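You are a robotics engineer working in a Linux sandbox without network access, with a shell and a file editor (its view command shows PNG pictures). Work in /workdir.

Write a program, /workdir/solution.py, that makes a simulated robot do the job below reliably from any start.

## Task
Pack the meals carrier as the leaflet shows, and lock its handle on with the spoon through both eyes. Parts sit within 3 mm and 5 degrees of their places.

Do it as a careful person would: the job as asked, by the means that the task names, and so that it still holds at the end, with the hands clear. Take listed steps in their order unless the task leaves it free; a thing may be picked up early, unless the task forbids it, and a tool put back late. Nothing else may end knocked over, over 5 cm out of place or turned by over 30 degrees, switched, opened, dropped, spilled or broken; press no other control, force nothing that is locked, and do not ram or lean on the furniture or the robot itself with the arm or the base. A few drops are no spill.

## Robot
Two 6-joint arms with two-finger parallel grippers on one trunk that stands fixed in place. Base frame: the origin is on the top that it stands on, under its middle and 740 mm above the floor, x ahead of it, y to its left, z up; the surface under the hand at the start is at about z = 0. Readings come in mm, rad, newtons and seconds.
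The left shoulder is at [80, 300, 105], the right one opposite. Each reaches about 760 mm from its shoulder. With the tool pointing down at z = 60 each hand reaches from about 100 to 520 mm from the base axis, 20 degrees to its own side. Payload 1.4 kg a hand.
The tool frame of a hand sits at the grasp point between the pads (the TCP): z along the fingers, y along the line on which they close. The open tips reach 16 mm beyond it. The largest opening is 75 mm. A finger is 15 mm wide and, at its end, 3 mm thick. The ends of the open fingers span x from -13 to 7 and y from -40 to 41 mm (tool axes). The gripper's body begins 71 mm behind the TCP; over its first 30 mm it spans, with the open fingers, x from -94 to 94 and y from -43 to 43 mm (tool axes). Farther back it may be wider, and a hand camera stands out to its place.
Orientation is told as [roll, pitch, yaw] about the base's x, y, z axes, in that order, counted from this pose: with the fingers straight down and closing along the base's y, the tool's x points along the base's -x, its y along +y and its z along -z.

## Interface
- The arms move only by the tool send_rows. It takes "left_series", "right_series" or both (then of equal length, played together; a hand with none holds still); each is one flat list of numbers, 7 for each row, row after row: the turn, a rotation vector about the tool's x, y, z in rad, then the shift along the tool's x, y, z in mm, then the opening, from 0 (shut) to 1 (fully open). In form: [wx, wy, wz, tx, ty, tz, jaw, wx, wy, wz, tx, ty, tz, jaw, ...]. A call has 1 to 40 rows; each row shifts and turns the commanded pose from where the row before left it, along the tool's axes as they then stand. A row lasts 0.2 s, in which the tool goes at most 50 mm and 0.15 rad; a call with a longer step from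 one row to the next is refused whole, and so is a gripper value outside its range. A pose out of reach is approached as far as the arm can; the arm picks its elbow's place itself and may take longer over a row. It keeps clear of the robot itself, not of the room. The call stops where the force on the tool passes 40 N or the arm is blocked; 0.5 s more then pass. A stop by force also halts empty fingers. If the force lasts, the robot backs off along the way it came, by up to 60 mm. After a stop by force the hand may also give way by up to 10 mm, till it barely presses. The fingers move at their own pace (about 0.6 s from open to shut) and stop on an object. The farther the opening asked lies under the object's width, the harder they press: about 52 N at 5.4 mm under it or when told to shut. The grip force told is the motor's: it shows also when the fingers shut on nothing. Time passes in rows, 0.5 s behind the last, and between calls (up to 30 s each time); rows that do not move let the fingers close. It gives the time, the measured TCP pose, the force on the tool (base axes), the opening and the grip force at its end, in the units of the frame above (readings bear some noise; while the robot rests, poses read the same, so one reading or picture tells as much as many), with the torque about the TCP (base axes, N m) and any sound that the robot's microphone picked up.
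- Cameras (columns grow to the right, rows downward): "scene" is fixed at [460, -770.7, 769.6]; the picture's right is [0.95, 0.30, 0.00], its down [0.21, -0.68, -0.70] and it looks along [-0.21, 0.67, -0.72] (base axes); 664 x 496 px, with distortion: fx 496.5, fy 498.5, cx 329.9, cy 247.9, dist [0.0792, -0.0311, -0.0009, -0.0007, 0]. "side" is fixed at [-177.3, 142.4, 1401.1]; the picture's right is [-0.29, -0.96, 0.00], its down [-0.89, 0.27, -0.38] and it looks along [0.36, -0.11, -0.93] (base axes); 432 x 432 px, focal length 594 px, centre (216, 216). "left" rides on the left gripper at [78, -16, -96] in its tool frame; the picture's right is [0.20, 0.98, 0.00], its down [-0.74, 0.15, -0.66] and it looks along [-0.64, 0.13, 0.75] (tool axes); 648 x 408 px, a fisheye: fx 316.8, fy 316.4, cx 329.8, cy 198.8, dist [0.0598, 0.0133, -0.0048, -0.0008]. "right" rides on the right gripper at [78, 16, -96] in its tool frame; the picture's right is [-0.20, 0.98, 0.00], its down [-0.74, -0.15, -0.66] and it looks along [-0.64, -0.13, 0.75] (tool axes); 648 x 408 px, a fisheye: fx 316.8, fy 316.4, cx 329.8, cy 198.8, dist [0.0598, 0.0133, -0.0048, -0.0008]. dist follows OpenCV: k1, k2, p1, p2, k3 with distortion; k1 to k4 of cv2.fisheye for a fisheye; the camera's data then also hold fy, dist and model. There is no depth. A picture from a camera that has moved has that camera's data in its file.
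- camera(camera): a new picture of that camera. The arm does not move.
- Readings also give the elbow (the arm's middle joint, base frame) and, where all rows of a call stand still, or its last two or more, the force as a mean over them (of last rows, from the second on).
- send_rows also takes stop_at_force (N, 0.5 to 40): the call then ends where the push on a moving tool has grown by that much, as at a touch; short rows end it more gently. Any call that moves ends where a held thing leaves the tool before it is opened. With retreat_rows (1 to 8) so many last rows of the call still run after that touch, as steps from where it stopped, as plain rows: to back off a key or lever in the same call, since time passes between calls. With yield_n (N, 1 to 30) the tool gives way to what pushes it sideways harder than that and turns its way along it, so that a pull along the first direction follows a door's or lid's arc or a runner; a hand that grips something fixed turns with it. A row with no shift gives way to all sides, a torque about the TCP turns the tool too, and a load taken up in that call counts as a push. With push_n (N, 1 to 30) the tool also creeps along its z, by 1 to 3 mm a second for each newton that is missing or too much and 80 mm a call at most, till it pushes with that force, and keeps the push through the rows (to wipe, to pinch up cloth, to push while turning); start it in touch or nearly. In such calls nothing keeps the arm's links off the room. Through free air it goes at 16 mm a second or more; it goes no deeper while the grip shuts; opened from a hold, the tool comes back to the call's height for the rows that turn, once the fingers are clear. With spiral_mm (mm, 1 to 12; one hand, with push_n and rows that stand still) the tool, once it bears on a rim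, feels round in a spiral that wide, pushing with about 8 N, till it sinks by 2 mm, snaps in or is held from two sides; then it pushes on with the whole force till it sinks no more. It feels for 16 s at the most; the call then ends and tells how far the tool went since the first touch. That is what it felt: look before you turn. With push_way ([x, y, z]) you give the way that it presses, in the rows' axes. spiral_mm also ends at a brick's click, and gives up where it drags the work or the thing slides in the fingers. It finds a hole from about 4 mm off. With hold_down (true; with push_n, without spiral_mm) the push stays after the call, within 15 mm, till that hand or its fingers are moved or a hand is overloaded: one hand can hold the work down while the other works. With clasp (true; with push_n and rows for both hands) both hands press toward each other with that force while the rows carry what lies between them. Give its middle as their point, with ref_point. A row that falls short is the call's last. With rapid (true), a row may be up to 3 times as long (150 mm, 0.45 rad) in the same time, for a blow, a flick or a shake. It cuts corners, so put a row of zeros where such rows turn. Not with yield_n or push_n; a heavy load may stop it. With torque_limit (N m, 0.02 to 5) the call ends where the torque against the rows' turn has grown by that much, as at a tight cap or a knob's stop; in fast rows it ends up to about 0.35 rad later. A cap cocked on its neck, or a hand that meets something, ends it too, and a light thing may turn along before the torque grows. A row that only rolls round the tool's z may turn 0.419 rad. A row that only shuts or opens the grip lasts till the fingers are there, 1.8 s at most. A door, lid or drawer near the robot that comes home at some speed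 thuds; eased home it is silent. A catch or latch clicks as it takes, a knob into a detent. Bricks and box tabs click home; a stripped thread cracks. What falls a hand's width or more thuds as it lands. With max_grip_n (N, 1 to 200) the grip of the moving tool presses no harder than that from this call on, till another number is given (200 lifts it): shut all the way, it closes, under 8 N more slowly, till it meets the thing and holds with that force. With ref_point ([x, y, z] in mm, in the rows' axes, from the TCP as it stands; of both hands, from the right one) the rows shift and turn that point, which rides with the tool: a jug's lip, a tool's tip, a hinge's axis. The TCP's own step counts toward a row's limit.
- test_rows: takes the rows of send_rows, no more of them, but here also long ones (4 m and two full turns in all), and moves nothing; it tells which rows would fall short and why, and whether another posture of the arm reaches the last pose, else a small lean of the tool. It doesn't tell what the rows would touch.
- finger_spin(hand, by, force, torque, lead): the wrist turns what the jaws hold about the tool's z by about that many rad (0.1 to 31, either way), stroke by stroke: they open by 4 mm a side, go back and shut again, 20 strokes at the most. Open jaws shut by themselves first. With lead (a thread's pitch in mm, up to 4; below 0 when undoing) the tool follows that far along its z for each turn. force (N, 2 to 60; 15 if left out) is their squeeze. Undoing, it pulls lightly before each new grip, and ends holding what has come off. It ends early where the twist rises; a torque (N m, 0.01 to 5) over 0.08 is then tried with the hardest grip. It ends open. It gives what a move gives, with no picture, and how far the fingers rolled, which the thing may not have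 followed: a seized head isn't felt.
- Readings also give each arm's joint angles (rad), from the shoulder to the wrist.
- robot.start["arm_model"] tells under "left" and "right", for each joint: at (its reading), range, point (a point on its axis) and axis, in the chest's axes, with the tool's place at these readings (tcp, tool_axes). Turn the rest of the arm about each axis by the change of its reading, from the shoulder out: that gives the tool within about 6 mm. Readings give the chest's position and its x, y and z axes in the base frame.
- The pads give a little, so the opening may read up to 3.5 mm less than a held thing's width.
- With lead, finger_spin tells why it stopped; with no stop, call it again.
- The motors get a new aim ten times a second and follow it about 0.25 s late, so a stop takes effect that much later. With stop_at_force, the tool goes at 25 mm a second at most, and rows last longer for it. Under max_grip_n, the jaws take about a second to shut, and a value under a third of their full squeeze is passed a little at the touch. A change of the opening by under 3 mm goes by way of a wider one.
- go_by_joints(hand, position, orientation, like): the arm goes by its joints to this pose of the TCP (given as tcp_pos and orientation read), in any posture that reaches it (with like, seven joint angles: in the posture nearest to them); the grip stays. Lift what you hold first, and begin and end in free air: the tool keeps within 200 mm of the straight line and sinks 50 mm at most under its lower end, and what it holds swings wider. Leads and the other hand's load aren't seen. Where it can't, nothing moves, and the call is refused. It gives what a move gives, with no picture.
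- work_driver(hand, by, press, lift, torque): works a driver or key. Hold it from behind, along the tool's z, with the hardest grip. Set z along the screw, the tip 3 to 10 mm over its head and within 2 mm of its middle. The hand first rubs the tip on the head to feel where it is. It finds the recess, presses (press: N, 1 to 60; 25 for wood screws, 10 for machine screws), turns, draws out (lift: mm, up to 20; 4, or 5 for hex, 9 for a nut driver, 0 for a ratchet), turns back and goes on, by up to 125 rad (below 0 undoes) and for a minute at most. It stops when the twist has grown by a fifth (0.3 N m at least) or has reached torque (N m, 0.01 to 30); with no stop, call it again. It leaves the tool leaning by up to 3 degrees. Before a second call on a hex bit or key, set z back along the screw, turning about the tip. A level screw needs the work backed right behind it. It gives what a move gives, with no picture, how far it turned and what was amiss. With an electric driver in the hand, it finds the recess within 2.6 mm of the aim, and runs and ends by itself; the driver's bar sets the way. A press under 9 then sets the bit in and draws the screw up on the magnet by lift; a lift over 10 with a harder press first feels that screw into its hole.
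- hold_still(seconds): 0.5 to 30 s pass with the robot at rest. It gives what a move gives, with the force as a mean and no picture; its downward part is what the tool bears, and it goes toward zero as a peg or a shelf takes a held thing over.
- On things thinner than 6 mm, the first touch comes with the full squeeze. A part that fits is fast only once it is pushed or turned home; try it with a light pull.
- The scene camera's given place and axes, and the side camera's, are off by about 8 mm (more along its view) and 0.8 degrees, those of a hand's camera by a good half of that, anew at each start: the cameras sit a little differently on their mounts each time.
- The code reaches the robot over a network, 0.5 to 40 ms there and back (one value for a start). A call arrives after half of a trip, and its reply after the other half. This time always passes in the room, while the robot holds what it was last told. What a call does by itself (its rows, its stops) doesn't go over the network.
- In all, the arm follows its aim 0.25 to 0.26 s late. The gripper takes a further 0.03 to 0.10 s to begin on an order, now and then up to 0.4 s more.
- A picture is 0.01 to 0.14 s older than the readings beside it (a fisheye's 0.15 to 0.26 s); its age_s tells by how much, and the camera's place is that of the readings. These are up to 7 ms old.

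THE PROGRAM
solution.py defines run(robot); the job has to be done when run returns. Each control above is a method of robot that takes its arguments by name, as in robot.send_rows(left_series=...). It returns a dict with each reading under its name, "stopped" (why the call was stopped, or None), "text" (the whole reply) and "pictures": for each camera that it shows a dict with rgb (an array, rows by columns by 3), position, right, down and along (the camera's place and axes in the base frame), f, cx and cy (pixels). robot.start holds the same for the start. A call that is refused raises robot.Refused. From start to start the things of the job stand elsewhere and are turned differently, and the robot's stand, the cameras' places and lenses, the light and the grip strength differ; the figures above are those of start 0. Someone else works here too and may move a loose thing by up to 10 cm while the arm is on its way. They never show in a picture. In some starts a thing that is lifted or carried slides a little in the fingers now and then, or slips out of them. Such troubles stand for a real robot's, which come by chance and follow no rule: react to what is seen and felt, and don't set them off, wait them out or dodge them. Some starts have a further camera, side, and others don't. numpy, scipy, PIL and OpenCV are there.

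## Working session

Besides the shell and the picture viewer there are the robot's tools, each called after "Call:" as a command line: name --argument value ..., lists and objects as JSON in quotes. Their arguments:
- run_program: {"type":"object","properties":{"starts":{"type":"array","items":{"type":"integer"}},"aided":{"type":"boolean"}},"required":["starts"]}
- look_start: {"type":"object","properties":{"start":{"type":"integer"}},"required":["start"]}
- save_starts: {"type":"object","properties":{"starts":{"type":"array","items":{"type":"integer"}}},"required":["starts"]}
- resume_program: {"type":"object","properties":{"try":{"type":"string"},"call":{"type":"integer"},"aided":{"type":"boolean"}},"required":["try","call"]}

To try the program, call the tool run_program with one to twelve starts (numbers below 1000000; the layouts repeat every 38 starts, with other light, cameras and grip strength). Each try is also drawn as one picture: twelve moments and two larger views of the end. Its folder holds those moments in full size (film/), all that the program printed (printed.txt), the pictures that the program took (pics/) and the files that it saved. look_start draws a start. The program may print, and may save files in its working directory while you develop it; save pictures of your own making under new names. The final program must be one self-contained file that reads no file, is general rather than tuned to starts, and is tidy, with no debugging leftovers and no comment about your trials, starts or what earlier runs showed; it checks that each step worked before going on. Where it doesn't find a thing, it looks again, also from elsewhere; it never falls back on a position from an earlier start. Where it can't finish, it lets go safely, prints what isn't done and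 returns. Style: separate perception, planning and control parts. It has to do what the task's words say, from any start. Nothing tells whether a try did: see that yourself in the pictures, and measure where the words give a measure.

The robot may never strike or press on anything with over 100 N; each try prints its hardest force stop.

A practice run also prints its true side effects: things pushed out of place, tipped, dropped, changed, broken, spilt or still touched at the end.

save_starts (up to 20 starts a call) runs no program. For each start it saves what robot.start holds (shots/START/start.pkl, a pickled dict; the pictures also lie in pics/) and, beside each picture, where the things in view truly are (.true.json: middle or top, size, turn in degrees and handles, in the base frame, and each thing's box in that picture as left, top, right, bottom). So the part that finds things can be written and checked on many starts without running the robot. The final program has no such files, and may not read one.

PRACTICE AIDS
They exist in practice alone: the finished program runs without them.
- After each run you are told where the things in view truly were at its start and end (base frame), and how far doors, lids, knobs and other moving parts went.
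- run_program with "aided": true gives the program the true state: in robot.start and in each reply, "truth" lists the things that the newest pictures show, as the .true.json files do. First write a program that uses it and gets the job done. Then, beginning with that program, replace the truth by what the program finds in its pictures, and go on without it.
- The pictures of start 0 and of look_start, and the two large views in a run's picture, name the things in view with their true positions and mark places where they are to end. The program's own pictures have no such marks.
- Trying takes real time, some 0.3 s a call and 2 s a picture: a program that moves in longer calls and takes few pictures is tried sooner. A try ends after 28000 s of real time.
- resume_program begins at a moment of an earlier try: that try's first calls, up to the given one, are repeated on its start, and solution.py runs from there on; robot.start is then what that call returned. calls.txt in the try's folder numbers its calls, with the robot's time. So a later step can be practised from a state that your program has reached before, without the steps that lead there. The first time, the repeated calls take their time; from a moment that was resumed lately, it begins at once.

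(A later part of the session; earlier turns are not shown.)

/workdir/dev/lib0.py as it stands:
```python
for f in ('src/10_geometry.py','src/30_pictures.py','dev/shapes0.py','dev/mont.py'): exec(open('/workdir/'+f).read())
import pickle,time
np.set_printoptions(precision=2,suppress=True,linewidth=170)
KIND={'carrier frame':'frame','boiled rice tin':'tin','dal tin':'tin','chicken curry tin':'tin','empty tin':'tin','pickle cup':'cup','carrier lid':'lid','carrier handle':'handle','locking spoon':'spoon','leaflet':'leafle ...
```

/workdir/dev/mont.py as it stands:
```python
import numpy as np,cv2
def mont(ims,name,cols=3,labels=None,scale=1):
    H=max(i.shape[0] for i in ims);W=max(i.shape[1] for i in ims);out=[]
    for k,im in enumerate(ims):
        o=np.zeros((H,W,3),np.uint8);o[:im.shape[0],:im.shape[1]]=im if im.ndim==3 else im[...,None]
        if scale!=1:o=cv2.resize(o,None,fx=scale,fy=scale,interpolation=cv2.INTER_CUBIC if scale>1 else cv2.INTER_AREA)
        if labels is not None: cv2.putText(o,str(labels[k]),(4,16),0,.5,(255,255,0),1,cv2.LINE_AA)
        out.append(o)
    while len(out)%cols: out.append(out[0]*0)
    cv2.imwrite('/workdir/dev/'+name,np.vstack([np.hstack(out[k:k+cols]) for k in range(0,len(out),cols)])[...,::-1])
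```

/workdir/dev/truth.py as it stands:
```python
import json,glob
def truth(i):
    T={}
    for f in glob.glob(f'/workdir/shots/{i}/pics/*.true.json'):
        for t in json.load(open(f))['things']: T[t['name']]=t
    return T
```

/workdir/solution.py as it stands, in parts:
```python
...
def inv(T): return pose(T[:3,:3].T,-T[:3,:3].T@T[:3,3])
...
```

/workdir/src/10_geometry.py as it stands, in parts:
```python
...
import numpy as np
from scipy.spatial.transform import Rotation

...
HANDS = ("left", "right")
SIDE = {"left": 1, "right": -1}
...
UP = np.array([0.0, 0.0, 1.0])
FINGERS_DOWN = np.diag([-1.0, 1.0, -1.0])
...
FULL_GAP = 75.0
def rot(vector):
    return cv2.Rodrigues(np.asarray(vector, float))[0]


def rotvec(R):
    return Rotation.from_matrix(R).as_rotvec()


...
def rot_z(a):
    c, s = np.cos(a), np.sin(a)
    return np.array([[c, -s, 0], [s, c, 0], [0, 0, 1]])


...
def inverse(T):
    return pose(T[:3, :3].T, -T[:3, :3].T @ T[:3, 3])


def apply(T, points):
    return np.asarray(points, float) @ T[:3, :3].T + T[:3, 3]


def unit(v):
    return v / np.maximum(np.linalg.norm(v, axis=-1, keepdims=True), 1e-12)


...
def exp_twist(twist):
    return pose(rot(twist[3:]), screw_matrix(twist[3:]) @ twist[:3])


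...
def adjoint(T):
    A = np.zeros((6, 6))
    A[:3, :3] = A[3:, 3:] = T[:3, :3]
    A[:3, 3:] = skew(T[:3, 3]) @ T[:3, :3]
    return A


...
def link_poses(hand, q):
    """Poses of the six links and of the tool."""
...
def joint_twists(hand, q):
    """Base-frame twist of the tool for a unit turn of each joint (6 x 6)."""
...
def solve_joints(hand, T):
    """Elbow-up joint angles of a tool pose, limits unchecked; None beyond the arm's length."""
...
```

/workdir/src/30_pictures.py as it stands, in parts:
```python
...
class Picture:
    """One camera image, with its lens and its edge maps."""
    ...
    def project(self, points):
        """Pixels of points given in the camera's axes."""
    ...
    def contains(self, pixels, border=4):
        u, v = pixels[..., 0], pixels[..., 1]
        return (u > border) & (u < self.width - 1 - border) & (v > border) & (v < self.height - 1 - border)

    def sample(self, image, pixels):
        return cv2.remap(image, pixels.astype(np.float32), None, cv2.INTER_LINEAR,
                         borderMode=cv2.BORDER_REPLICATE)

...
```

View /workdir/dev/a.png

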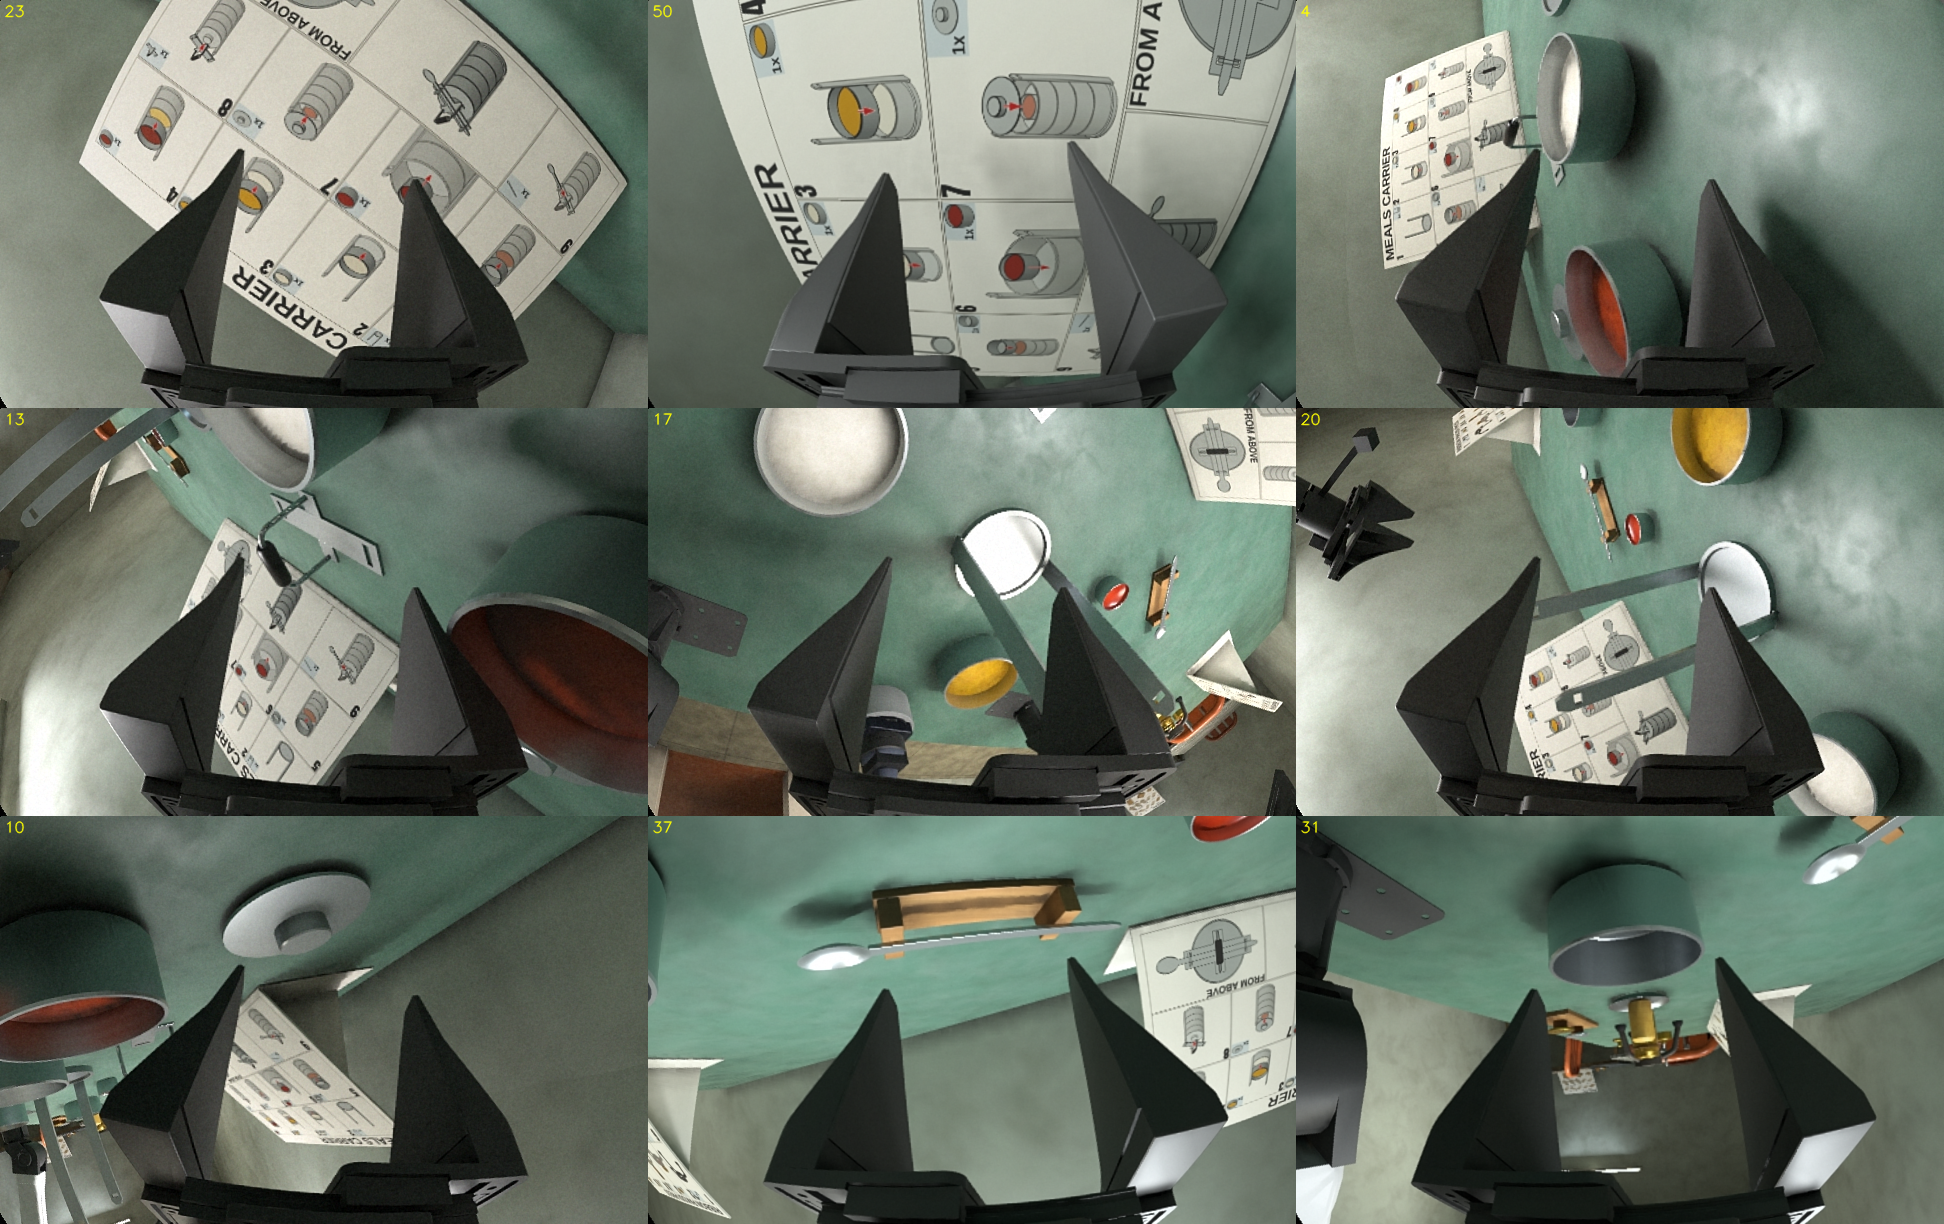

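```bash
cd /workdir/dev && export OMP_NUM_THREADS=1 OPENBLAS_NUM_THREADS=1 && cat > t.py <<'E'
from lib0 import *
W,log=pickle.load(open('../runs/004_start5/log.pkl','rb'))
im=log[50]['pic']['rgb']
a=np.rot90(im[40:200,310:490],-1);b=np.rot90(im[190:350,310:490],-1)
mont([a,b],'a.png',2,scale=4)
E
python t.py
```

```text
(no output)
```

View /workdir/dev/a.png

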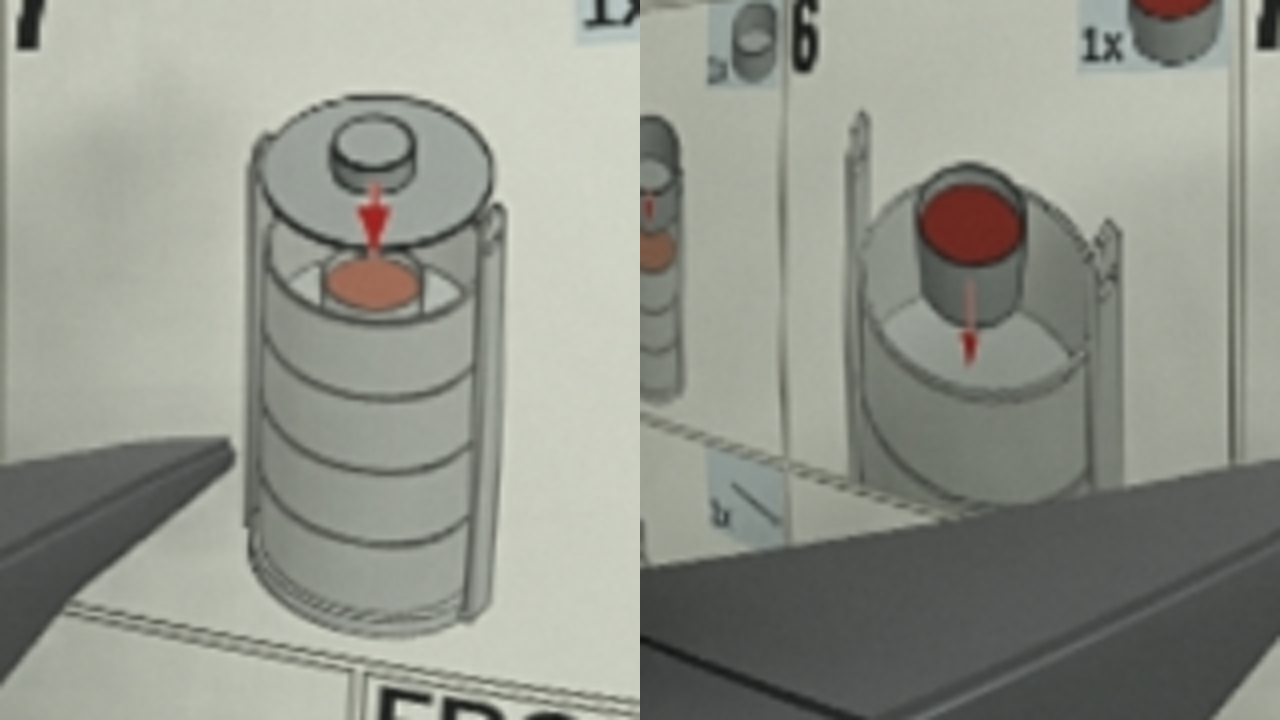

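```bash
cd /workdir && sed -i 's/^from scipy.spatial.transform import Rotation/from scipy.spatial import ConvexHull\nfrom scipy.spatial.transform import Rotation/' src/10_geometry.py && cat > src/20_models.py <<'E'
# =============================================================================
# Models: the shapes of the parts and of the robot
# =============================================================================

SKIN = 0.2  # solids hide this much less than they fill, so that their own edges stay in view


class Hull:
    """A convex solid."""

    def __init__(self, corners):
        planes = np.unique(ConvexHull(corners).equations.round(6), axis=0)
        self.normals, self.offsets = planes[:, :3].T, planes[:, 3]

    def distance(self, points):
        return (points @ self.normals + self.offsets).max(-1)

    def hides(self, points, eye):
        rate = (eye - points) @ self.normals + 1e-9
        t = -(points @ self.normals + self.offsets + SKIN) / rate
        return np.where(rate < 0, t, 0).max(1, initial=0) < np.where(rate > 0, t, 1).min(1, initial=1)


class Box(Hull):
    def __init__(self, xs, ys, zs):
        corners = np.array(list(itertools.product(xs, ys, zs)), float)
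        super().__init__(corners)
        self.middle, self.half = corners.mean(0), np.ptp(corners, axis=0) / 2

    def distance(self, points):
        excess = np.abs(points - self.middle) - self.half
        return np.linalg.norm(np.maximum(excess, 0), axis=-1) + np.minimum(excess.max(-1), 0)


class Tube:
    """An upright tube, or a full cylinder if it has no bore."""

    def __init__(self, radius, bottom, top, bore=-np.inf):
        self.radius, self.bottom, self.top, self.bore = radius, bottom, top, bore

    def distance(self, points):
        r, z = np.hypot(points[..., 0], points[..., 1]), points[..., 2]
        a, b = np.maximum(r - self.radius, self.bore - r), np.maximum(z - self.top, self.bottom - z)
        return np.hypot(np.maximum(a, 0), np.maximum(b, 0)) + np.minimum(np.maximum(a, b), 0)

    def hides(self, points, eye):
        ray = eye - points + 1e-9
        ends = (np.array([self.bottom + SKIN, self.top - SKIN]) - points[:, 2:]) / ray[:, 2:]
        first, last = np.clip(np.sort(ends, axis=1), 0, 1).T
        nearest = np.clip(-(points * ray)[:, :2].sum(1) / (ray * ray)[:, :2].sum(1), first, last)
        r = [np.linalg.norm((points + t[:, None] * ray)[:, :2], axis=1) for t in (nearest, first, last)]
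        return (first < last) & (r[0] < self.radius - SKIN) & (np.maximum(r[1], r[2]) > self.bore + SKIN)


class Shape:
    """A rigid thing: edge points with tangents, the solids that fill it, and its footprint's radius."""

    def __init__(self, edges, solids, radius, symmetry=0.0):
        edges = np.vstack(edges)
        self.points, self.tangents = edges[:, :3], edges[:, 3:]
        self.solids, self.radius = solids, radius
        self.symmetry = symmetry  # the least turn that leaves it looking the same; 0 if round

    def distance(self, points):
        return np.min([solid.distance(points) for solid in self.solids], axis=0)

    def hides(self, points, eye):
        return np.any([solid.hides(points, eye) for solid in self.solids], axis=0)


def ellipse(x, a, b, z, angles):
    c, s = np.cos(angles), np.sin(angles)
    return np.c_[x + a * c, b * s, z + 0 * c, unit(np.c_[-a * s, b * c, 0 * c])]


def circle(radius, z, count):
    return ellipse(0, radius, radius, z, np.arange(count) * 2 * np.pi / count)


def polyline(corners, counts):
    """So many edge points on each side; one count more than sides closes the line."""
    corners, sides = np.array(corners, float), []
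    for a, b, count in zip(corners, np.roll(corners, -1, 0), counts):
        inset = min(0.3, 1.5 / np.linalg.norm(b - a))
        t = np.linspace(inset, 1 - inset, count)[:, None]
        sides.append(np.c_[a + t * (b - a), np.tile(unit(b - a), (count, 1))])
    return np.vstack(sides)


def flat_polyline(corners, z, counts):
    return polyline([(x, y, z) for x, y in corners], counts)


def twice(edges):
    """The edges and their copy after half a turn."""
    return np.vstack([edges, edges * (-1, -1, 1, -1, -1, 1)])


TIN_RADIUS, TIN_BORE, TIN_HEIGHT, TIN_FOOT = 52.0, 49.65, 47.0, 5.5
TIN_FLOOR, FOOD_LEVEL, PICKLE_LEVEL = 4.0, 25.0, 20.0
STRAP_INSIDE, STRAP_OUTSIDE, STRAP_TOP = 57.1, 60.1, 221.0
EYE_BOTTOM, EYE_TOP = 202.0, 208.0
SPOON_TIP, SPOON_BOWL, SPOON_BOTTOM, SPOON_TOP = -104.0, 83.0, 24.0, 26.4


def tin_shape(level):
    edges = [circle(TIN_RADIUS, TIN_HEIGHT, 72), circle(TIN_BORE, TIN_HEIGHT, 72), circle(TIN_RADIUS, TIN_FOOT, 36)]
    return Shape(edges, [Tube(TIN_RADIUS, TIN_FOOT, TIN_HEIGHT, TIN_BORE), Tube(TIN_BORE, 0, level)], TIN_RADIUS)


def frame_shape():
    edges, solids = [circle(56, 9.5, 72), circle(50.6, 9.5, 48)], [Tube(56, 0, 9.5, 50.6), Tube(56, 0, 4)]
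    strap = [(-10, 10), (-10, 213), (-5, STRAP_TOP), (5, STRAP_TOP), (10, 213), (10, 10)]
    eye = [(-6.2, EYE_BOTTOM), (6.2, EYE_BOTTOM), (6.2, EYE_TOP), (-6.2, EYE_TOP)]
    for x in (STRAP_INSIDE, STRAP_OUTSIDE):
        edges.append(twice(polyline([(x, y, z) for y, z in strap], (24, 3, 3, 3, 24))))
        edges.append(twice(polyline([(x, y, z) for y, z in eye], (4, 2, 4, 2))))
    for xs in ((STRAP_INSIDE, STRAP_OUTSIDE), (-STRAP_INSIDE, -STRAP_OUTSIDE)):
        solids += [Box(xs, (-10, 10), (0, EYE_BOTTOM)), Box(xs, (-6.2, 6.2), (EYE_TOP, STRAP_TOP)),
                   Box(xs, (-10, -6.2), (0, 213)), Box(xs, (6.2, 10), (0, 213))]
    return Shape(edges, solids, 61, np.pi)


def handle_shape():
    plate = [(10, -38), (10, -16), (70, -16), (70, 16), (10, 16), (10, 38), (-10, 38)]
    slot = [(55.45, -11.4), (61.6, -11.4), (61.6, 11.4), (55.45, 11.4)]
    edges = [twice(flat_polyline(plate, 3, (5, 14, 8, 14, 5, 4))), twice(flat_polyline(slot, 3, (2, 5, 2, 5)))]
    solids = [Box((-70, 70), (-16, 16), (0, 3)), Box((-10, 10), (-38, 38), (0, 3)),
              Box((-8, 8), (-23, 23), (44, 60)), Box((-3, 3), (-35, 35), (48, 56)),
              Box((-3, 3), (30, 37), (0, 52)), Box((-3, 3), (-37, -30), (0, 52))]
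    return Shape(edges, solids, 72, np.pi)


def spoon_shape():
    shank = [(60, 4.5), (-94, 4.5), (SPOON_TIP, 1.8), (SPOON_TIP, -1.8), (-94, -4.5), (60, -4.5)]
    edges = [flat_polyline(shank, SPOON_TOP, (30, 3, 2, 3, 30)),
             ellipse(SPOON_BOWL, 21, 14.5, 26.6, np.linspace(-2.6, 2.6, 24))]
    zs = (SPOON_BOTTOM, SPOON_TOP)
    return Shape(edges, [Box((SPOON_TIP, 62), (-4.5, 4.5), zs), Box((64, 102), (-13, 13), zs)], 104, 2 * np.pi)


def rest_shape():
    top = flat_polyline([(47, -20), (57, -20), (57, 20), (47, 20)], SPOON_BOTTOM, (3, 8, 3, 8))
    base = flat_polyline([(60, -20), (60, 20), (-60, 20)], 5, (8, 24))
    solids = [Box((-60, 60), (-20, 20), (0, 5)), Box((47, 57), (-20, 20), (0, SPOON_BOTTOM)),
              Box((-57, -47), (-20, 20), (0, SPOON_BOTTOM))]
    return Shape([twice(top), twice(base)], solids, 64, np.pi)


def leaflet_shape():
    face = [(-210.4, -96, 5), (210.4, -96, 5), (210.4, 54, 266), (-210.4, 54, 266)]
    stand = [(x, y, 0) for x in (-210.4, 210.4) for y in (-96, 96)]
    return Shape([polyline(face, (50, 40, 50, 40))], [Hull(face + stand)], 232, 2 * np.pi)


SHAPES = {
    "frame": frame_shape(),
    "rice tin": tin_shape(FOOD_LEVEL),
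    "dal tin": tin_shape(FOOD_LEVEL),
    "curry tin": tin_shape(FOOD_LEVEL),
    "empty tin": tin_shape(TIN_FLOOR),
    "cup": Shape([circle(23.8, 27, 40), circle(22.9, 27, 40)],
                 [Tube(23.8, 0, 27, 22.9), Tube(23.8, 0, PICKLE_LEVEL)], 24),
    "lid": Shape([circle(53.4, 7.5, 80), circle(18, 24, 28)], [Tube(53.4, 4, 7.5), Tube(18, 0, 24)], 54),
    "handle": handle_shape(),
    "spoon": spoon_shape(),
    "rest": rest_shape(),
    "leaflet": leaflet_shape(),
}
TINS = ("rice tin", "dal tin", "curry tin", "empty tin")
PACKING_ORDER = TINS + ("cup", "lid", "handle", "spoon")
MAST = Shape([circle(48, 45, 8)], [Tube(48, 0, 45), Tube(42, 0, 135), Tube(24, 0, 1500)], 48)

# A finger in tool axes, y counted from its pad.
FINGER_OUTLINE = [(8.24, 19.1, -46.15), (8.36, 9.76, -24.15), (8.04, 6.06, -14.15), (8.16, 4.29, -4.15),
                  (8.21, 1.41, 11.35), (7.6, -1.17, 11.35), (-2.66, -1.25, 11.35), (-16.61, -1.15, -4.15),
                  (-34.87, 0.16, -24.15), (-47.55, 1.0, -38.15)]
# Its cross-sections: z, back and front x, thickness.
FINGER_SECTIONS = np.array([(-66, -90, 10, 25), (-50, -88, 10, 24), (-44, -62, 9, 20), (-36, -47, 9, 16),
                            (-22, -35, 9, 11), (-10, -24, 8, 7), (0, -15, 8, 5), (7, -12, 8, 4), (14, -9, 8, 4)])
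FINGER = Hull([(x, y, z) for z, back, front, thick in FINGER_SECTIONS
               for x in (back - 1, front + 1.5) for y in (-2.5, thick + 1)])
RAIL = Box((-96, 8), (-48, 48), (-88, -66))


def finger_edges():
    edges = polyline(FINGER_OUTLINE, (8, 4, 4, 5, 3, 4, 6, 6, 4)) + (0, FULL_GAP / 2, 0, 0, 0, 0)
    edges = np.vstack([edges, edges * (1, -1, 1, 1, -1, 1)])
    return edges[:, :3], edges[:, 3:]


def gripper_hides(points, eye, gap):
    """Which points, in tool axes, the fingers and their rail hide from an eye."""
    hidden = RAIL.hides(points, eye)
    for mirror in ((1, 1, 1), (1, -1, 1)):
        hidden |= FINGER.hides(points * mirror - (0, gap / 2, 0), eye * mirror - (0, gap / 2, 0))
    return hidden


def camera_mount(hand):
    s = SIDE[hand]
    axes = [[0.2029 * s, 0.9792, 0], [-0.7386, 0.1531 * s, -0.6565], [-0.6428, 0.1332 * s, 0.7544]]
    return pose(rot(rotvec(np.transpose(axes))), (78.2, -16.2 * s, -96.7))


# Balls are rows of x, y, z and radius.
FINGER_BALLS = np.array([(x, thick / 2, z, thick / 2) for z, back, front, thick in FINGER_SECTIONS
                         for x in np.linspace(back + thick / 2, front - thick / 2, 4)])
LINK_BALLS = (
    np.array([(0, 0, -60, 50), (20, 0, 0, 50)]),
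    np.array([(0, 0, z, 36) for z in (55, 100, 145, 190)] + [(0, 0, 230, 44), (0, 0, 264, 48)]),
    np.array([(-50, 0, 40, 46)] + [(-60, 0, z, 36) for z in (80, 120, 160, 200)] + [(-60, 0, 245, 44)]),
    np.array([(-50, 0, 25, 34), (-45, 0, 74, 36), (-80, 0, 74, 36)]),
    np.array([(0, 0, 0, 38), (0, 0, 35, 33), (0, 0, 60, 32)]),
)
RAIL_BALLS = np.array([(x, y, -78, 9) for x in np.linspace(-87, -7, 7) for y in np.linspace(-36, 36, 6)])
CAMERA_BALLS = np.array([(86, -18, -106, 22)] + [(x, -0.18 * (x + 15), -111, 8) for x in range(-10, 70, 12)])


def moved_balls(T, balls):
    return np.c_[apply(T, balls[:, :3]), balls[:, 3]]


def finger_balls(tool, gap):
    balls = FINGER_BALLS + (0, gap / 2, 0, 0)
    return moved_balls(tool, np.vstack([balls, balls * (1, -1, 1, 1)]))


def palm_balls(hand, tool):
    return moved_balls(tool, np.vstack([RAIL_BALLS, CAMERA_BALLS * (1, SIDE[hand], 1, 1)]))


def link_balls(links):
    return np.vstack([moved_balls(T, balls) for T, balls in zip(links, LINK_BALLS)])


def balls_hide(balls, points, eye):
    ray, centres = points - eye, balls[:, :3] - eye
    length = np.linalg.norm(ray, axis=1, keepdims=True)
    ahead = ray @ centres.T / length
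    t = np.clip(ahead, 0, length)
    return ((centres**2).sum(1) - 2 * t * ahead + t**2 < balls[:, 3] ** 2).any(1)


E
cat > src/40_belief.py <<'E'
# =============================================================================
# Perception: one Kalman filter over the arms' errors, the cameras and the parts
# =============================================================================

LINK_MASSES = ((0.15, (0, 0, 0)), (1.47, (0, 0, 130)), (0.98, (-54, 0, 121)),
               (0.47, (0, 0, 60)), (0.40, (0, 0, 36)), (0.70, (0, 0, 80)))
# A joint is off its reading by an offset, by flex and play under its load, and by slack that comes and goes.
ERROR_MEAN = 1e-3 * np.array([[0] * 6, [0, 0.45, 0.45, 3, 3, 3], [0, 0, 0, 1.8, 1.8, 0], [0] * 6]).ravel()
SLACK = 1e-3 * np.array([1, 1.2, 1.2, 2.5, 2.5, 2.5])
ERROR_SPREAD = np.r_[1e-3 * np.array([6, 6, 12, 45, 45, 45, 0, 0.5, 0.5, 3, 3, 0, 0, 1, 1, 1.5, 1.5, 0]), SLACK]
MOUNT_SPREAD = (2.7, 2.7, 4.8, 0.005, 0.005, 0.005)
FIT_NOISE = np.diag(np.square([0.15, 0.15, 0.2, 0.002, 0.002, 0.001]))


def on_table(shift_spread, turn_spread=0.0):
    """The spread of something that can only slide and turn on its support."""
    return shift_spread, shift_spread, 0.0, 0.0, 0.0, turn_spread


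def error_terms(hand, q):
    """The matrix that turns an arm's error parameters into joint angles."""
    links, twists, torque = link_poses(hand, q), joint_twists(hand, q), np.zeros(6)
    for k, (mass, centre) in enumerate(LINK_MASSES):
        weight = -9.81 * mass * UP
        torque[:k + 1] += (np.r_[weight, np.cross(apply(links[k], centre), weight)] @ twists)[:k + 1] / 1000
    return np.hstack([np.eye(6), np.diag(torque), np.diag(np.tanh(torque / 0.05)), np.eye(6)])


class Belief:
    """A tree of uncertain poses with their joint covariance. The root, None, is the table."""

    def __init__(self, readings):
        self.parent, self.local, self.slot = {}, {}, {}
        self.covariance = np.zeros((0, 0))
        self.errors = {hand: ERROR_MEAN.copy() for hand in HANDS}
        self.joints = {hand: q for hand, (q, _) in readings.items()}
        self.gap, self.terms = {}, {}
        for hand in HANDS:
            self._add_arm(hand)
        self.track(readings)

    def _add_arm(self, hand):
        base = hand + " base"
        self.put(base, pose(), np.zeros(6))
        self.parent[hand] = base
        self._reset(hand, ERROR_SPREAD)
        self.put(hand + " camera", camera_mount(hand), MOUNT_SPREAD, hand)
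        # The arm was zeroed in the middle of its work space: there the offsets hardly displace the tool.
        middle = np.array([400, 300 * SIDE[hand], 110.0])
        twists = joint_twists(hand, solve_joints(hand, pose(FINGERS_DOWN, middle)))
        self.loosen(base, (3, 3, 3, 0.005, 0.005, 0.005))
        rows = np.zeros((6, len(self.covariance)))
        rows[:, self.slot[base]] = adjoint(pose(p=middle))
        rows[:3, self.slot[hand][:6]] = -(adjoint(pose(p=-middle)) @ twists)[:3]
        self._substitute(self.slot[base], rows)

    def _reset(self, name, spread):
        if name not in self.slot:
            self.slot[name] = len(self.covariance) + np.arange(len(spread))
            self.covariance = np.pad(self.covariance, (0, len(spread)))
        self.covariance[self.slot[name]] = self.covariance[:, self.slot[name]] = 0
        self.loosen(name, spread)

    def _substitute(self, slot, rows):
        change = np.eye(len(self.covariance))
        change[slot] = rows
        self.covariance = change @ self.covariance @ change.T

    def put(self, name, local, spread, parent=None):
        """Forget what was known of a thing and believe it here, in its parent's axes."""
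        self.parent[name], self.local[name] = parent, local
        self._reset(name, spread)

    def forget(self, name):
        self.parent.pop(name, None)

    def loosen(self, name, spread, about=None):
        """Admit that a thing may have moved, turning about its origin or another of its points."""
        noise = np.diag(np.square(spread))
        if about is not None:
            noise = adjoint(pose(p=about)) @ noise @ adjoint(pose(p=about)).T
        self.covariance[np.ix_(self.slot[name], self.slot[name])] += noise

    def attach(self, name, parent):
        """From now on the thing moves with another parent."""
        self.local[name], rows = self.relation(parent, name)
        self.parent[name] = parent
        self._substitute(self.slot[name], rows)

    def track(self, readings):
        """Take new joint and jaw readings; motion renews the joints' slack."""
        for hand, (q, gap) in readings.items():
            moved = np.abs(q - self.joints[hand])
            kept, slack = np.exp(-moved / 0.15 - moved.max() / 0.6), self.slot[hand][-6:]
            self.errors[hand][-6:] *= kept
            self.covariance[slack] *= kept[:, None]
            self.covariance[:, slack] *= kept
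            self.covariance[slack, slack] += (1 - kept**2) * SLACK**2
            self.joints[hand], self.gap[hand], self.terms[hand] = q, gap, error_terms(hand, q)

    @property
    def readings(self):
        return {hand: (self.joints[hand], self.gap[hand]) for hand in HANDS}

    @property
    def things(self):
        return [name for name in SHAPES if name in self.parent]

    def held_by(self, hand):
        return next((name for name in self.things if self.parent[name] == hand), None)

    def bias(self, hand):
        return self.terms[hand] @ self.errors[hand]

    def links(self, hand, q):
        """True poses of the links and the tool when the joints read q."""
        return [self.local[hand + " base"] @ T for T in link_poses(hand, q + self.bias(hand))]

    def joints_for(self, hand, tool):
        """The joint readings at which the tool truly has this pose, or None."""
        q = solve_joints(hand, inverse(self.local[hand + " base"]) @ tool)
        return None if q is None else q - self.bias(hand)

    def pose(self, name):
        if name is None:
            return pose()
        if name in HANDS:
            return self.links(name, self.joints[name])[-1]
        return self.pose(self.parent[name]) @ self.local[name]

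    def _jacobian(self, name):
        J = np.zeros((6, len(self.covariance)))
        while name is not None:
            if name in HANDS:
                twists = joint_twists(name, self.joints[name] + self.bias(name))
                J[:, self.slot[name]] = adjoint(self.local[name + " base"]) @ twists @ self.terms[name]
            else:
                J[:, self.slot[name]] = adjoint(self.pose(name))
            name = self.parent[name]
        return J

    def relation(self, viewer, name):
        """A thing's pose in the viewer's axes, and how the state's errors twist it in its own."""
        T = self.pose(name)
        return inverse(self.pose(viewer)) @ T, adjoint(inverse(T)) @ (self._jacobian(name) - self._jacobian(viewer))

    def absorb(self, H, information, pull, noise=FIT_NOISE):
        """Update by evidence about the twist H x, given in information form."""
        cross = self.covariance @ H.T
        gain = cross @ np.linalg.inv(np.eye(6) + information @ (H @ cross + noise))
        step = gain @ pull
        self.covariance -= gain @ information @ cross.T
        self.covariance = (self.covariance + self.covariance.T) / 2
        for name, slot in self.slot.items():
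            if name in HANDS:
                self.errors[name] += step[slot]
            else:
                self.local[name] = self.local[name] @ exp_twist(step[slot])


E
cat > build.py <<'E'
import glob,sys,re
mode=sys.argv[1] if len(sys.argv)>1 else 'dev'
src=''.join(open(f).read().rstrip('\n')+'\n\n\n' for f in sorted(glob.glob('/workdir/src/*.py'))).rstrip('\n')+'\n'
if mode=='final':
    src=''.join(l for l in src.splitlines(True) if not l.rstrip().endswith('# DEV'))
else:
    src+='\n\n'+open('/workdir/dev/devtools.py').read()
    for f in sys.argv[2:]: src+='\n\n'+open(f).read()
open('/workdir/solution.py','w').write(src)
print(mode,len(src.splitlines()),'lines')
E
cat > dev/lib.py <<'E'
import glob,pickle,time,sys
for f in sorted(glob.glob('/workdir/src/*.py'))+['/workdir/dev/mont.py','/workdir/dev/truth.py','/workdir/dev/devtools.py']: exec(compile(open(f).read(),f,'exec'))
np.set_printoptions(precision=2,suppress=True,linewidth=170)
E
cat > dev/devtools.py <<'E'
import pickle,time
np.set_printoptions(precision=2,suppress=True,linewidth=170)
TRUE={'frame':'carrier frame','rice tin':'boiled rice tin','dal tin':'dal tin','curry tin':'chicken curry tin','empty tin':'empty tin','cup':'pickle cup','lid':'carrier lid','handle':'carrier handle','spoon':'locking spoon','rest':'spoon rest','leaflet':'leaflet'}
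def true_pose(t): return pose(rot_z(np.radians(t['yaw'])),(*t['centre'][:2],0))
E
cd dev && cat > t.py <<'E'
from lib import *
ims=[]
for i,c in((0,'scene'),(31,'scene'),(16,'scene'),(15,'scene')):
    s=pickle.load(open(f'../shots/{i}/start.pkl','rb'));P=Picture(s['pictures'][c]);im=cv2.resize(P.rgb,None,fx=1.4,fy=1.4)
    for h in HANDS:
        q=np.delete(np.array(s[h+'_joint angles']),2);L=link_poses(h,q)
        if i: continue
        B=np.vstack([link_balls(L),palm_balls(h,L[-1]),finger_balls(L[-1],75)]);X=apply(inverse(P.told_pose),B[:,:3])
        for p,x,r in zip(P.project(X),X,B[:,3]): cv2.circle(im,tuple(np.rint(p*1.4).astype(int)),int(1.4*r*P.focal[0]/x[2]),(255,0,0),1)
    for y in(-700,-600,600,700,800):
        for x in range(0,900,100): cv2.circle(im,tuple(np.rint(1.4*P.project(apply(inverse(P.told_pose),(x,y,0)))).astype(int)),2,(255,255,0) if abs(y)!=700 else (255,0,255),-1)
    ims.append(im)
mont(ims,'a.png',2)
E
python t.py
```

```text
(no output)
```

View /workdir/dev/a.png

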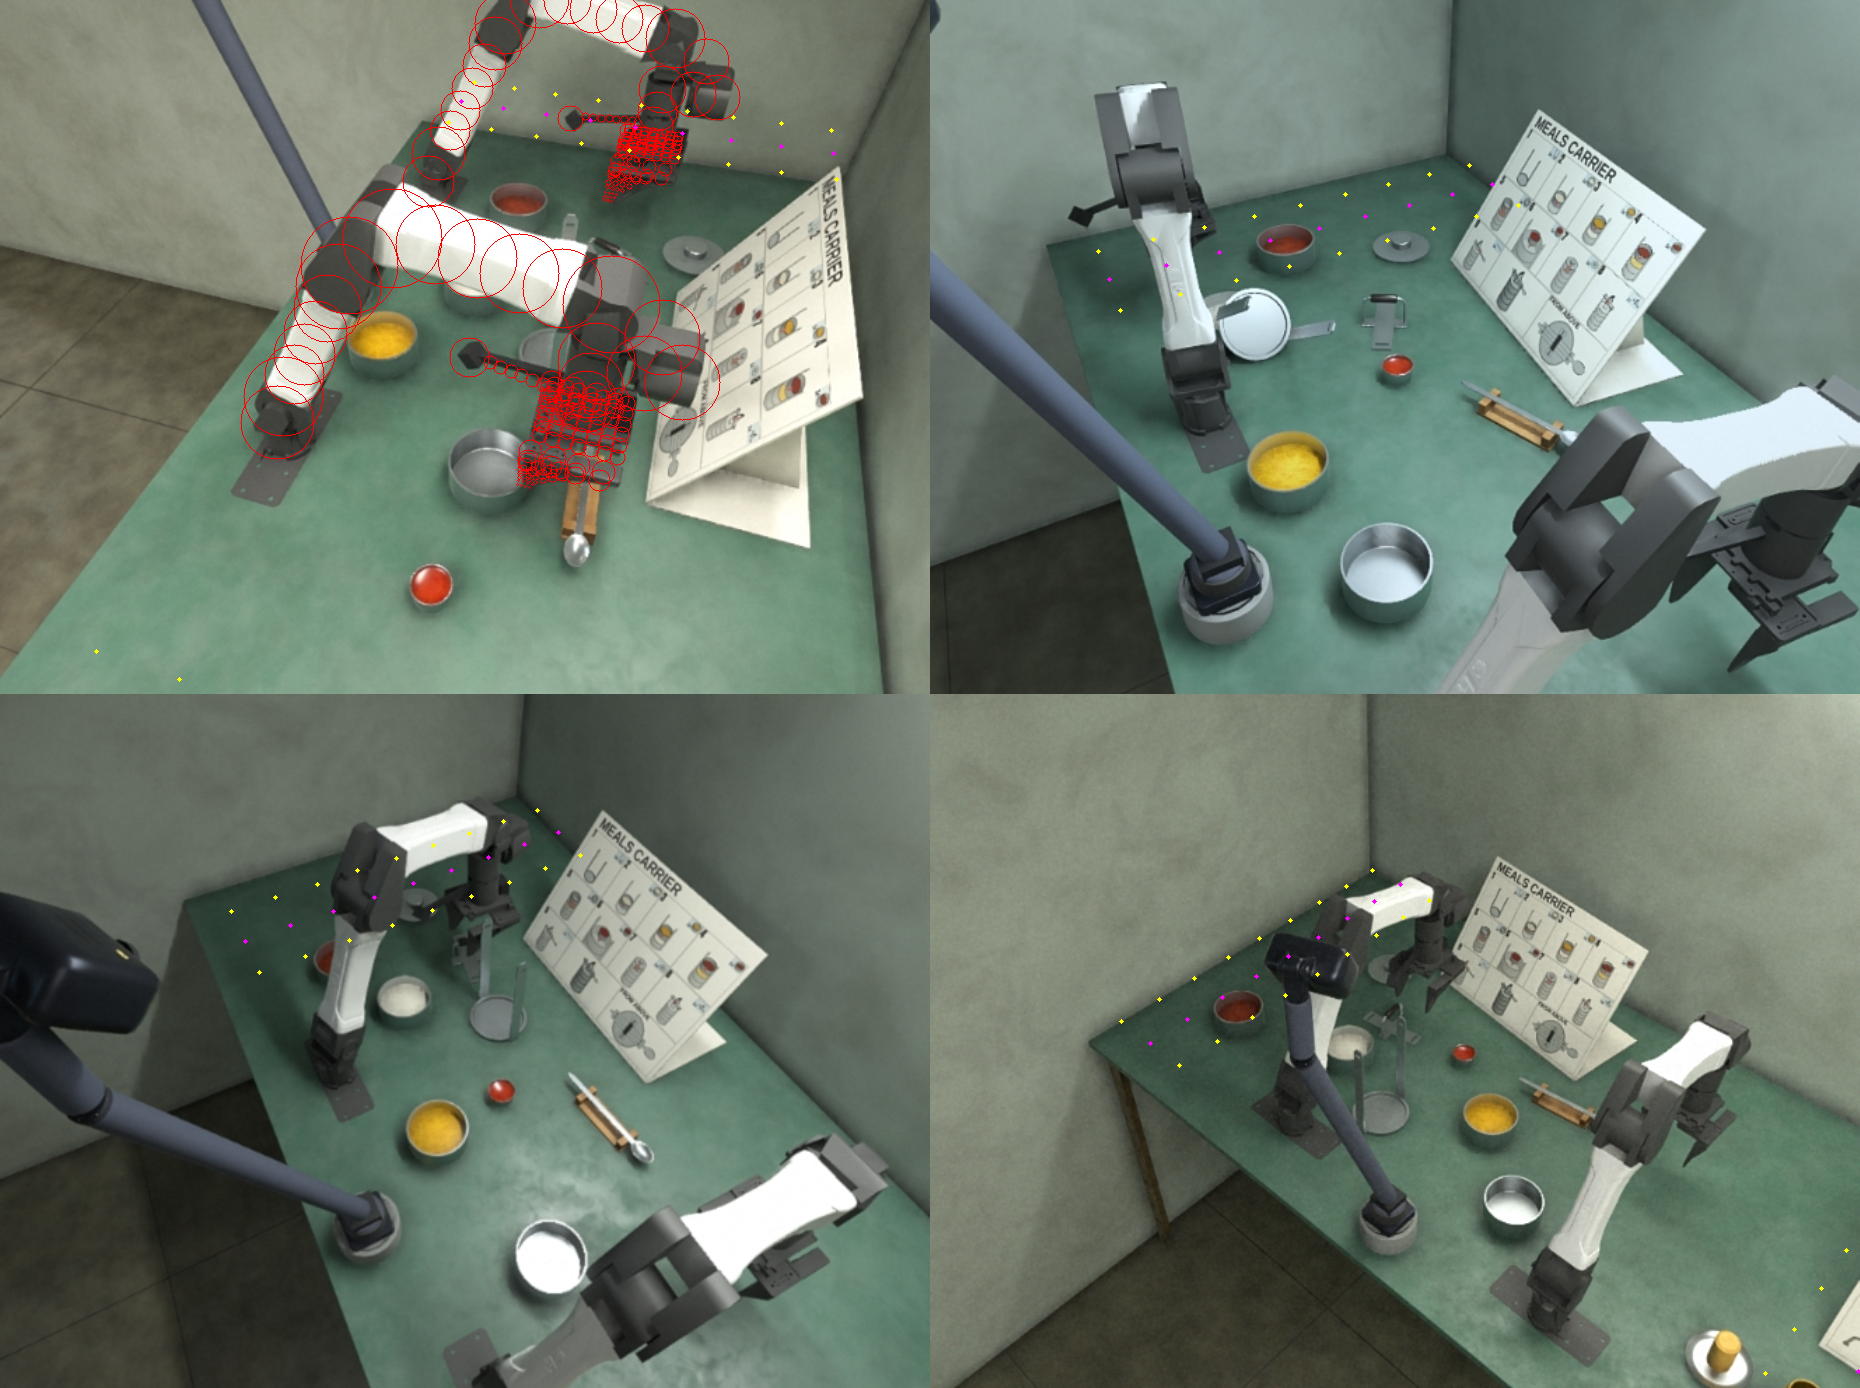

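```bash
cd /workdir/dev && export OMP_NUM_THREADS=1 OPENBLAS_NUM_THREADS=1 && cat > t.py <<'E'
from lib import *
xs=np.arange(-200,1000,5.);ys=np.arange(-1000,1100,5.);G=np.stack([*np.meshgrid(xs,ys,indexing='ij'),np.zeros((len(xs),len(ys)))],-1)
ims=[]
for i in range(38):
    s=pickle.load(open(f'../shots/{i}/start.pkl','rb'));T=truth(i);g=np.zeros(G.shape[:2],bool)
    for c in('side','scene'):
        if c not in s['pictures']: continue
        P=Picture(s['pictures'][c]);u=P.project(apply(inverse(P.told_pose),G));im=P.sample(cv2.GaussianBlur(P.rgb,(0,0),1),u).astype(float)*P.contains(u,0)[...,None]
        g|=cv2.morphologyEx((im[...,1]>1.3*im[...,0]+1).astype(np.uint8),cv2.MORPH_OPEN,np.ones((7,7)))>0
    n,l,st,_=cv2.connectedComponentsWithStats(g.astype(np.uint8));g=np.isin(l,[k for k in range(1,n) if st[k,4]>150])
    Y=[t['centre'][1] for n,t in T.items() if n in TRUE.values() and n!='leaflet']
    wy=ys[np.where(g[40:180].sum(0)>12)[0].max()];wx=xs[np.where(g.sum(1)>25)[0].max()];ex=xs[np.where(g.sum(1)>25)[0].min()]
    print(i,'wall',wy,wx,'edge',ex,'ymax',max(Y),'gap',wy-max(Y),'mean',int(wy-np.mean(Y)),'ymin',min(Y),np.round(s['left_tcp_pos']),np.round(s['right_tcp_pos']) if abs(s['right_tcp_pos'][1]+300)>20 else '')
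E
python t.py
```

```text
0 wall 550.0 785.0 edge -65.0 ymax 294.0 gap 256.0 mean 608 ymin -446.0 [396. 297. 111.] 
1 wall 675.0 790.0 edge 30.0 ymax 424.0 gap 251.0 mean 622 ymin -356.0 [397. 297. 110.] 
2 wall 625.0 785.0 edge -55.0 ymax 544.0 gap 81.0 mean 553 ymin -207.0 [397. 296. 110.] 
3 wall 630.0 820.0 edge -65.0 ymax 336.0 gap 294.0 mean 664 ymin -451.0 [397. 296. 110.] Traceback (most recent call last):
  File "/workdir/dev/t.py", line 12, in <module>
    wy=ys[np.where(g[40:180].sum(0)>12)[0].max()];wx=xs[np.where(g.sum(1)>25)[0].max()];ex=xs[np.where(g.sum(1)>25)[0].min()]
          ~~~~~~~~~~~~~~~~~~~~~~~~~~~~~~~~~~~~^^
    return umr_maximum(a, axis, None, out, keepdims, initial, where)
ValueError: zero-size array to reduction operation maximum which has no identity
```

```bash
cd /workdir/dev && export OMP_NUM_THREADS=1 OPENBLAS_NUM_THREADS=1 && cat > t.py <<'E'
from lib import *
xs=np.arange(900,-200,-4.);ys=np.arange(1000,-1000,-4.);G=np.stack([*np.meshgrid(xs,ys,indexing='ij'),np.zeros((len(xs),len(ys)))],-1)
ims=[];ids=(2,4,7,8,9,10,12,13,17,29,30,36)
for i in ids:
    s=pickle.load(open(f'../shots/{i}/start.pkl','rb'));T=truth(i)
    P=Picture(s['pictures']['scene']);u=P.project(apply(inverse(P.told_pose),G));im=(P.sample(P.rgb,u)*P.contains(u,0)[...,None]).astype(np.uint8)
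    for y in(-700,-600,400,500,600,700): im[::4,int((1000-y)/4)]=(255,255,0) if abs(y)!=600 else (255,0,255)
    for n,t in T.items():
        if n in TRUE.values(): cv2.circle(im,(int((1000-t['centre'][1])/4),int((900-t['centre'][0])/4)),3,(0,255,255),-1)
    ims.append(im)
mont(ims,'a.png',3,ids)
for i in range(38):
    s=pickle.load(open(f'../shots/{i}/start.pkl','rb'));T=truth(i);Y=[t['centre'][1] for n,t in T.items() if n in TRUE.values() and n!='leaflet']
    print(i,int(np.mean(Y)),end='; ')
    if abs(s['left_tcp_pos'][1]-300)>20 or abs(s['left_tcp_pos'][2]-110)>20: print(s['left_tcp_pos'],s['left_orientation'])
E
python t.py
```

```text
0 -58; 1 52; 2 71; 3 -34; 4 58; 5 -32; 6 42; 7 -176; 8 -120; 9 164; 10 -132; 11 24; 12 -164; 13 -47; 14 -8; 15 188; 16 226; [377.2, 408.7, 109.6] [-0.005, 0.028, -0.002]
17 202; 18 -24; 19 173; 20 12; 21 33; 22 35; 23 -20; 24 -34; 25 -25; 26 1; 27 35; 28 -32; 29 -89; 30 -140; 31 292; [68.5, 572.4, 119.2] [0.005, 0.005, 0.007]
32 37; 33 -45; [305.2, 297.4, 134.9] [-0.002, 0.021, 0.001]
34 76; 35 -37; 36 -27; 37 53; 
```

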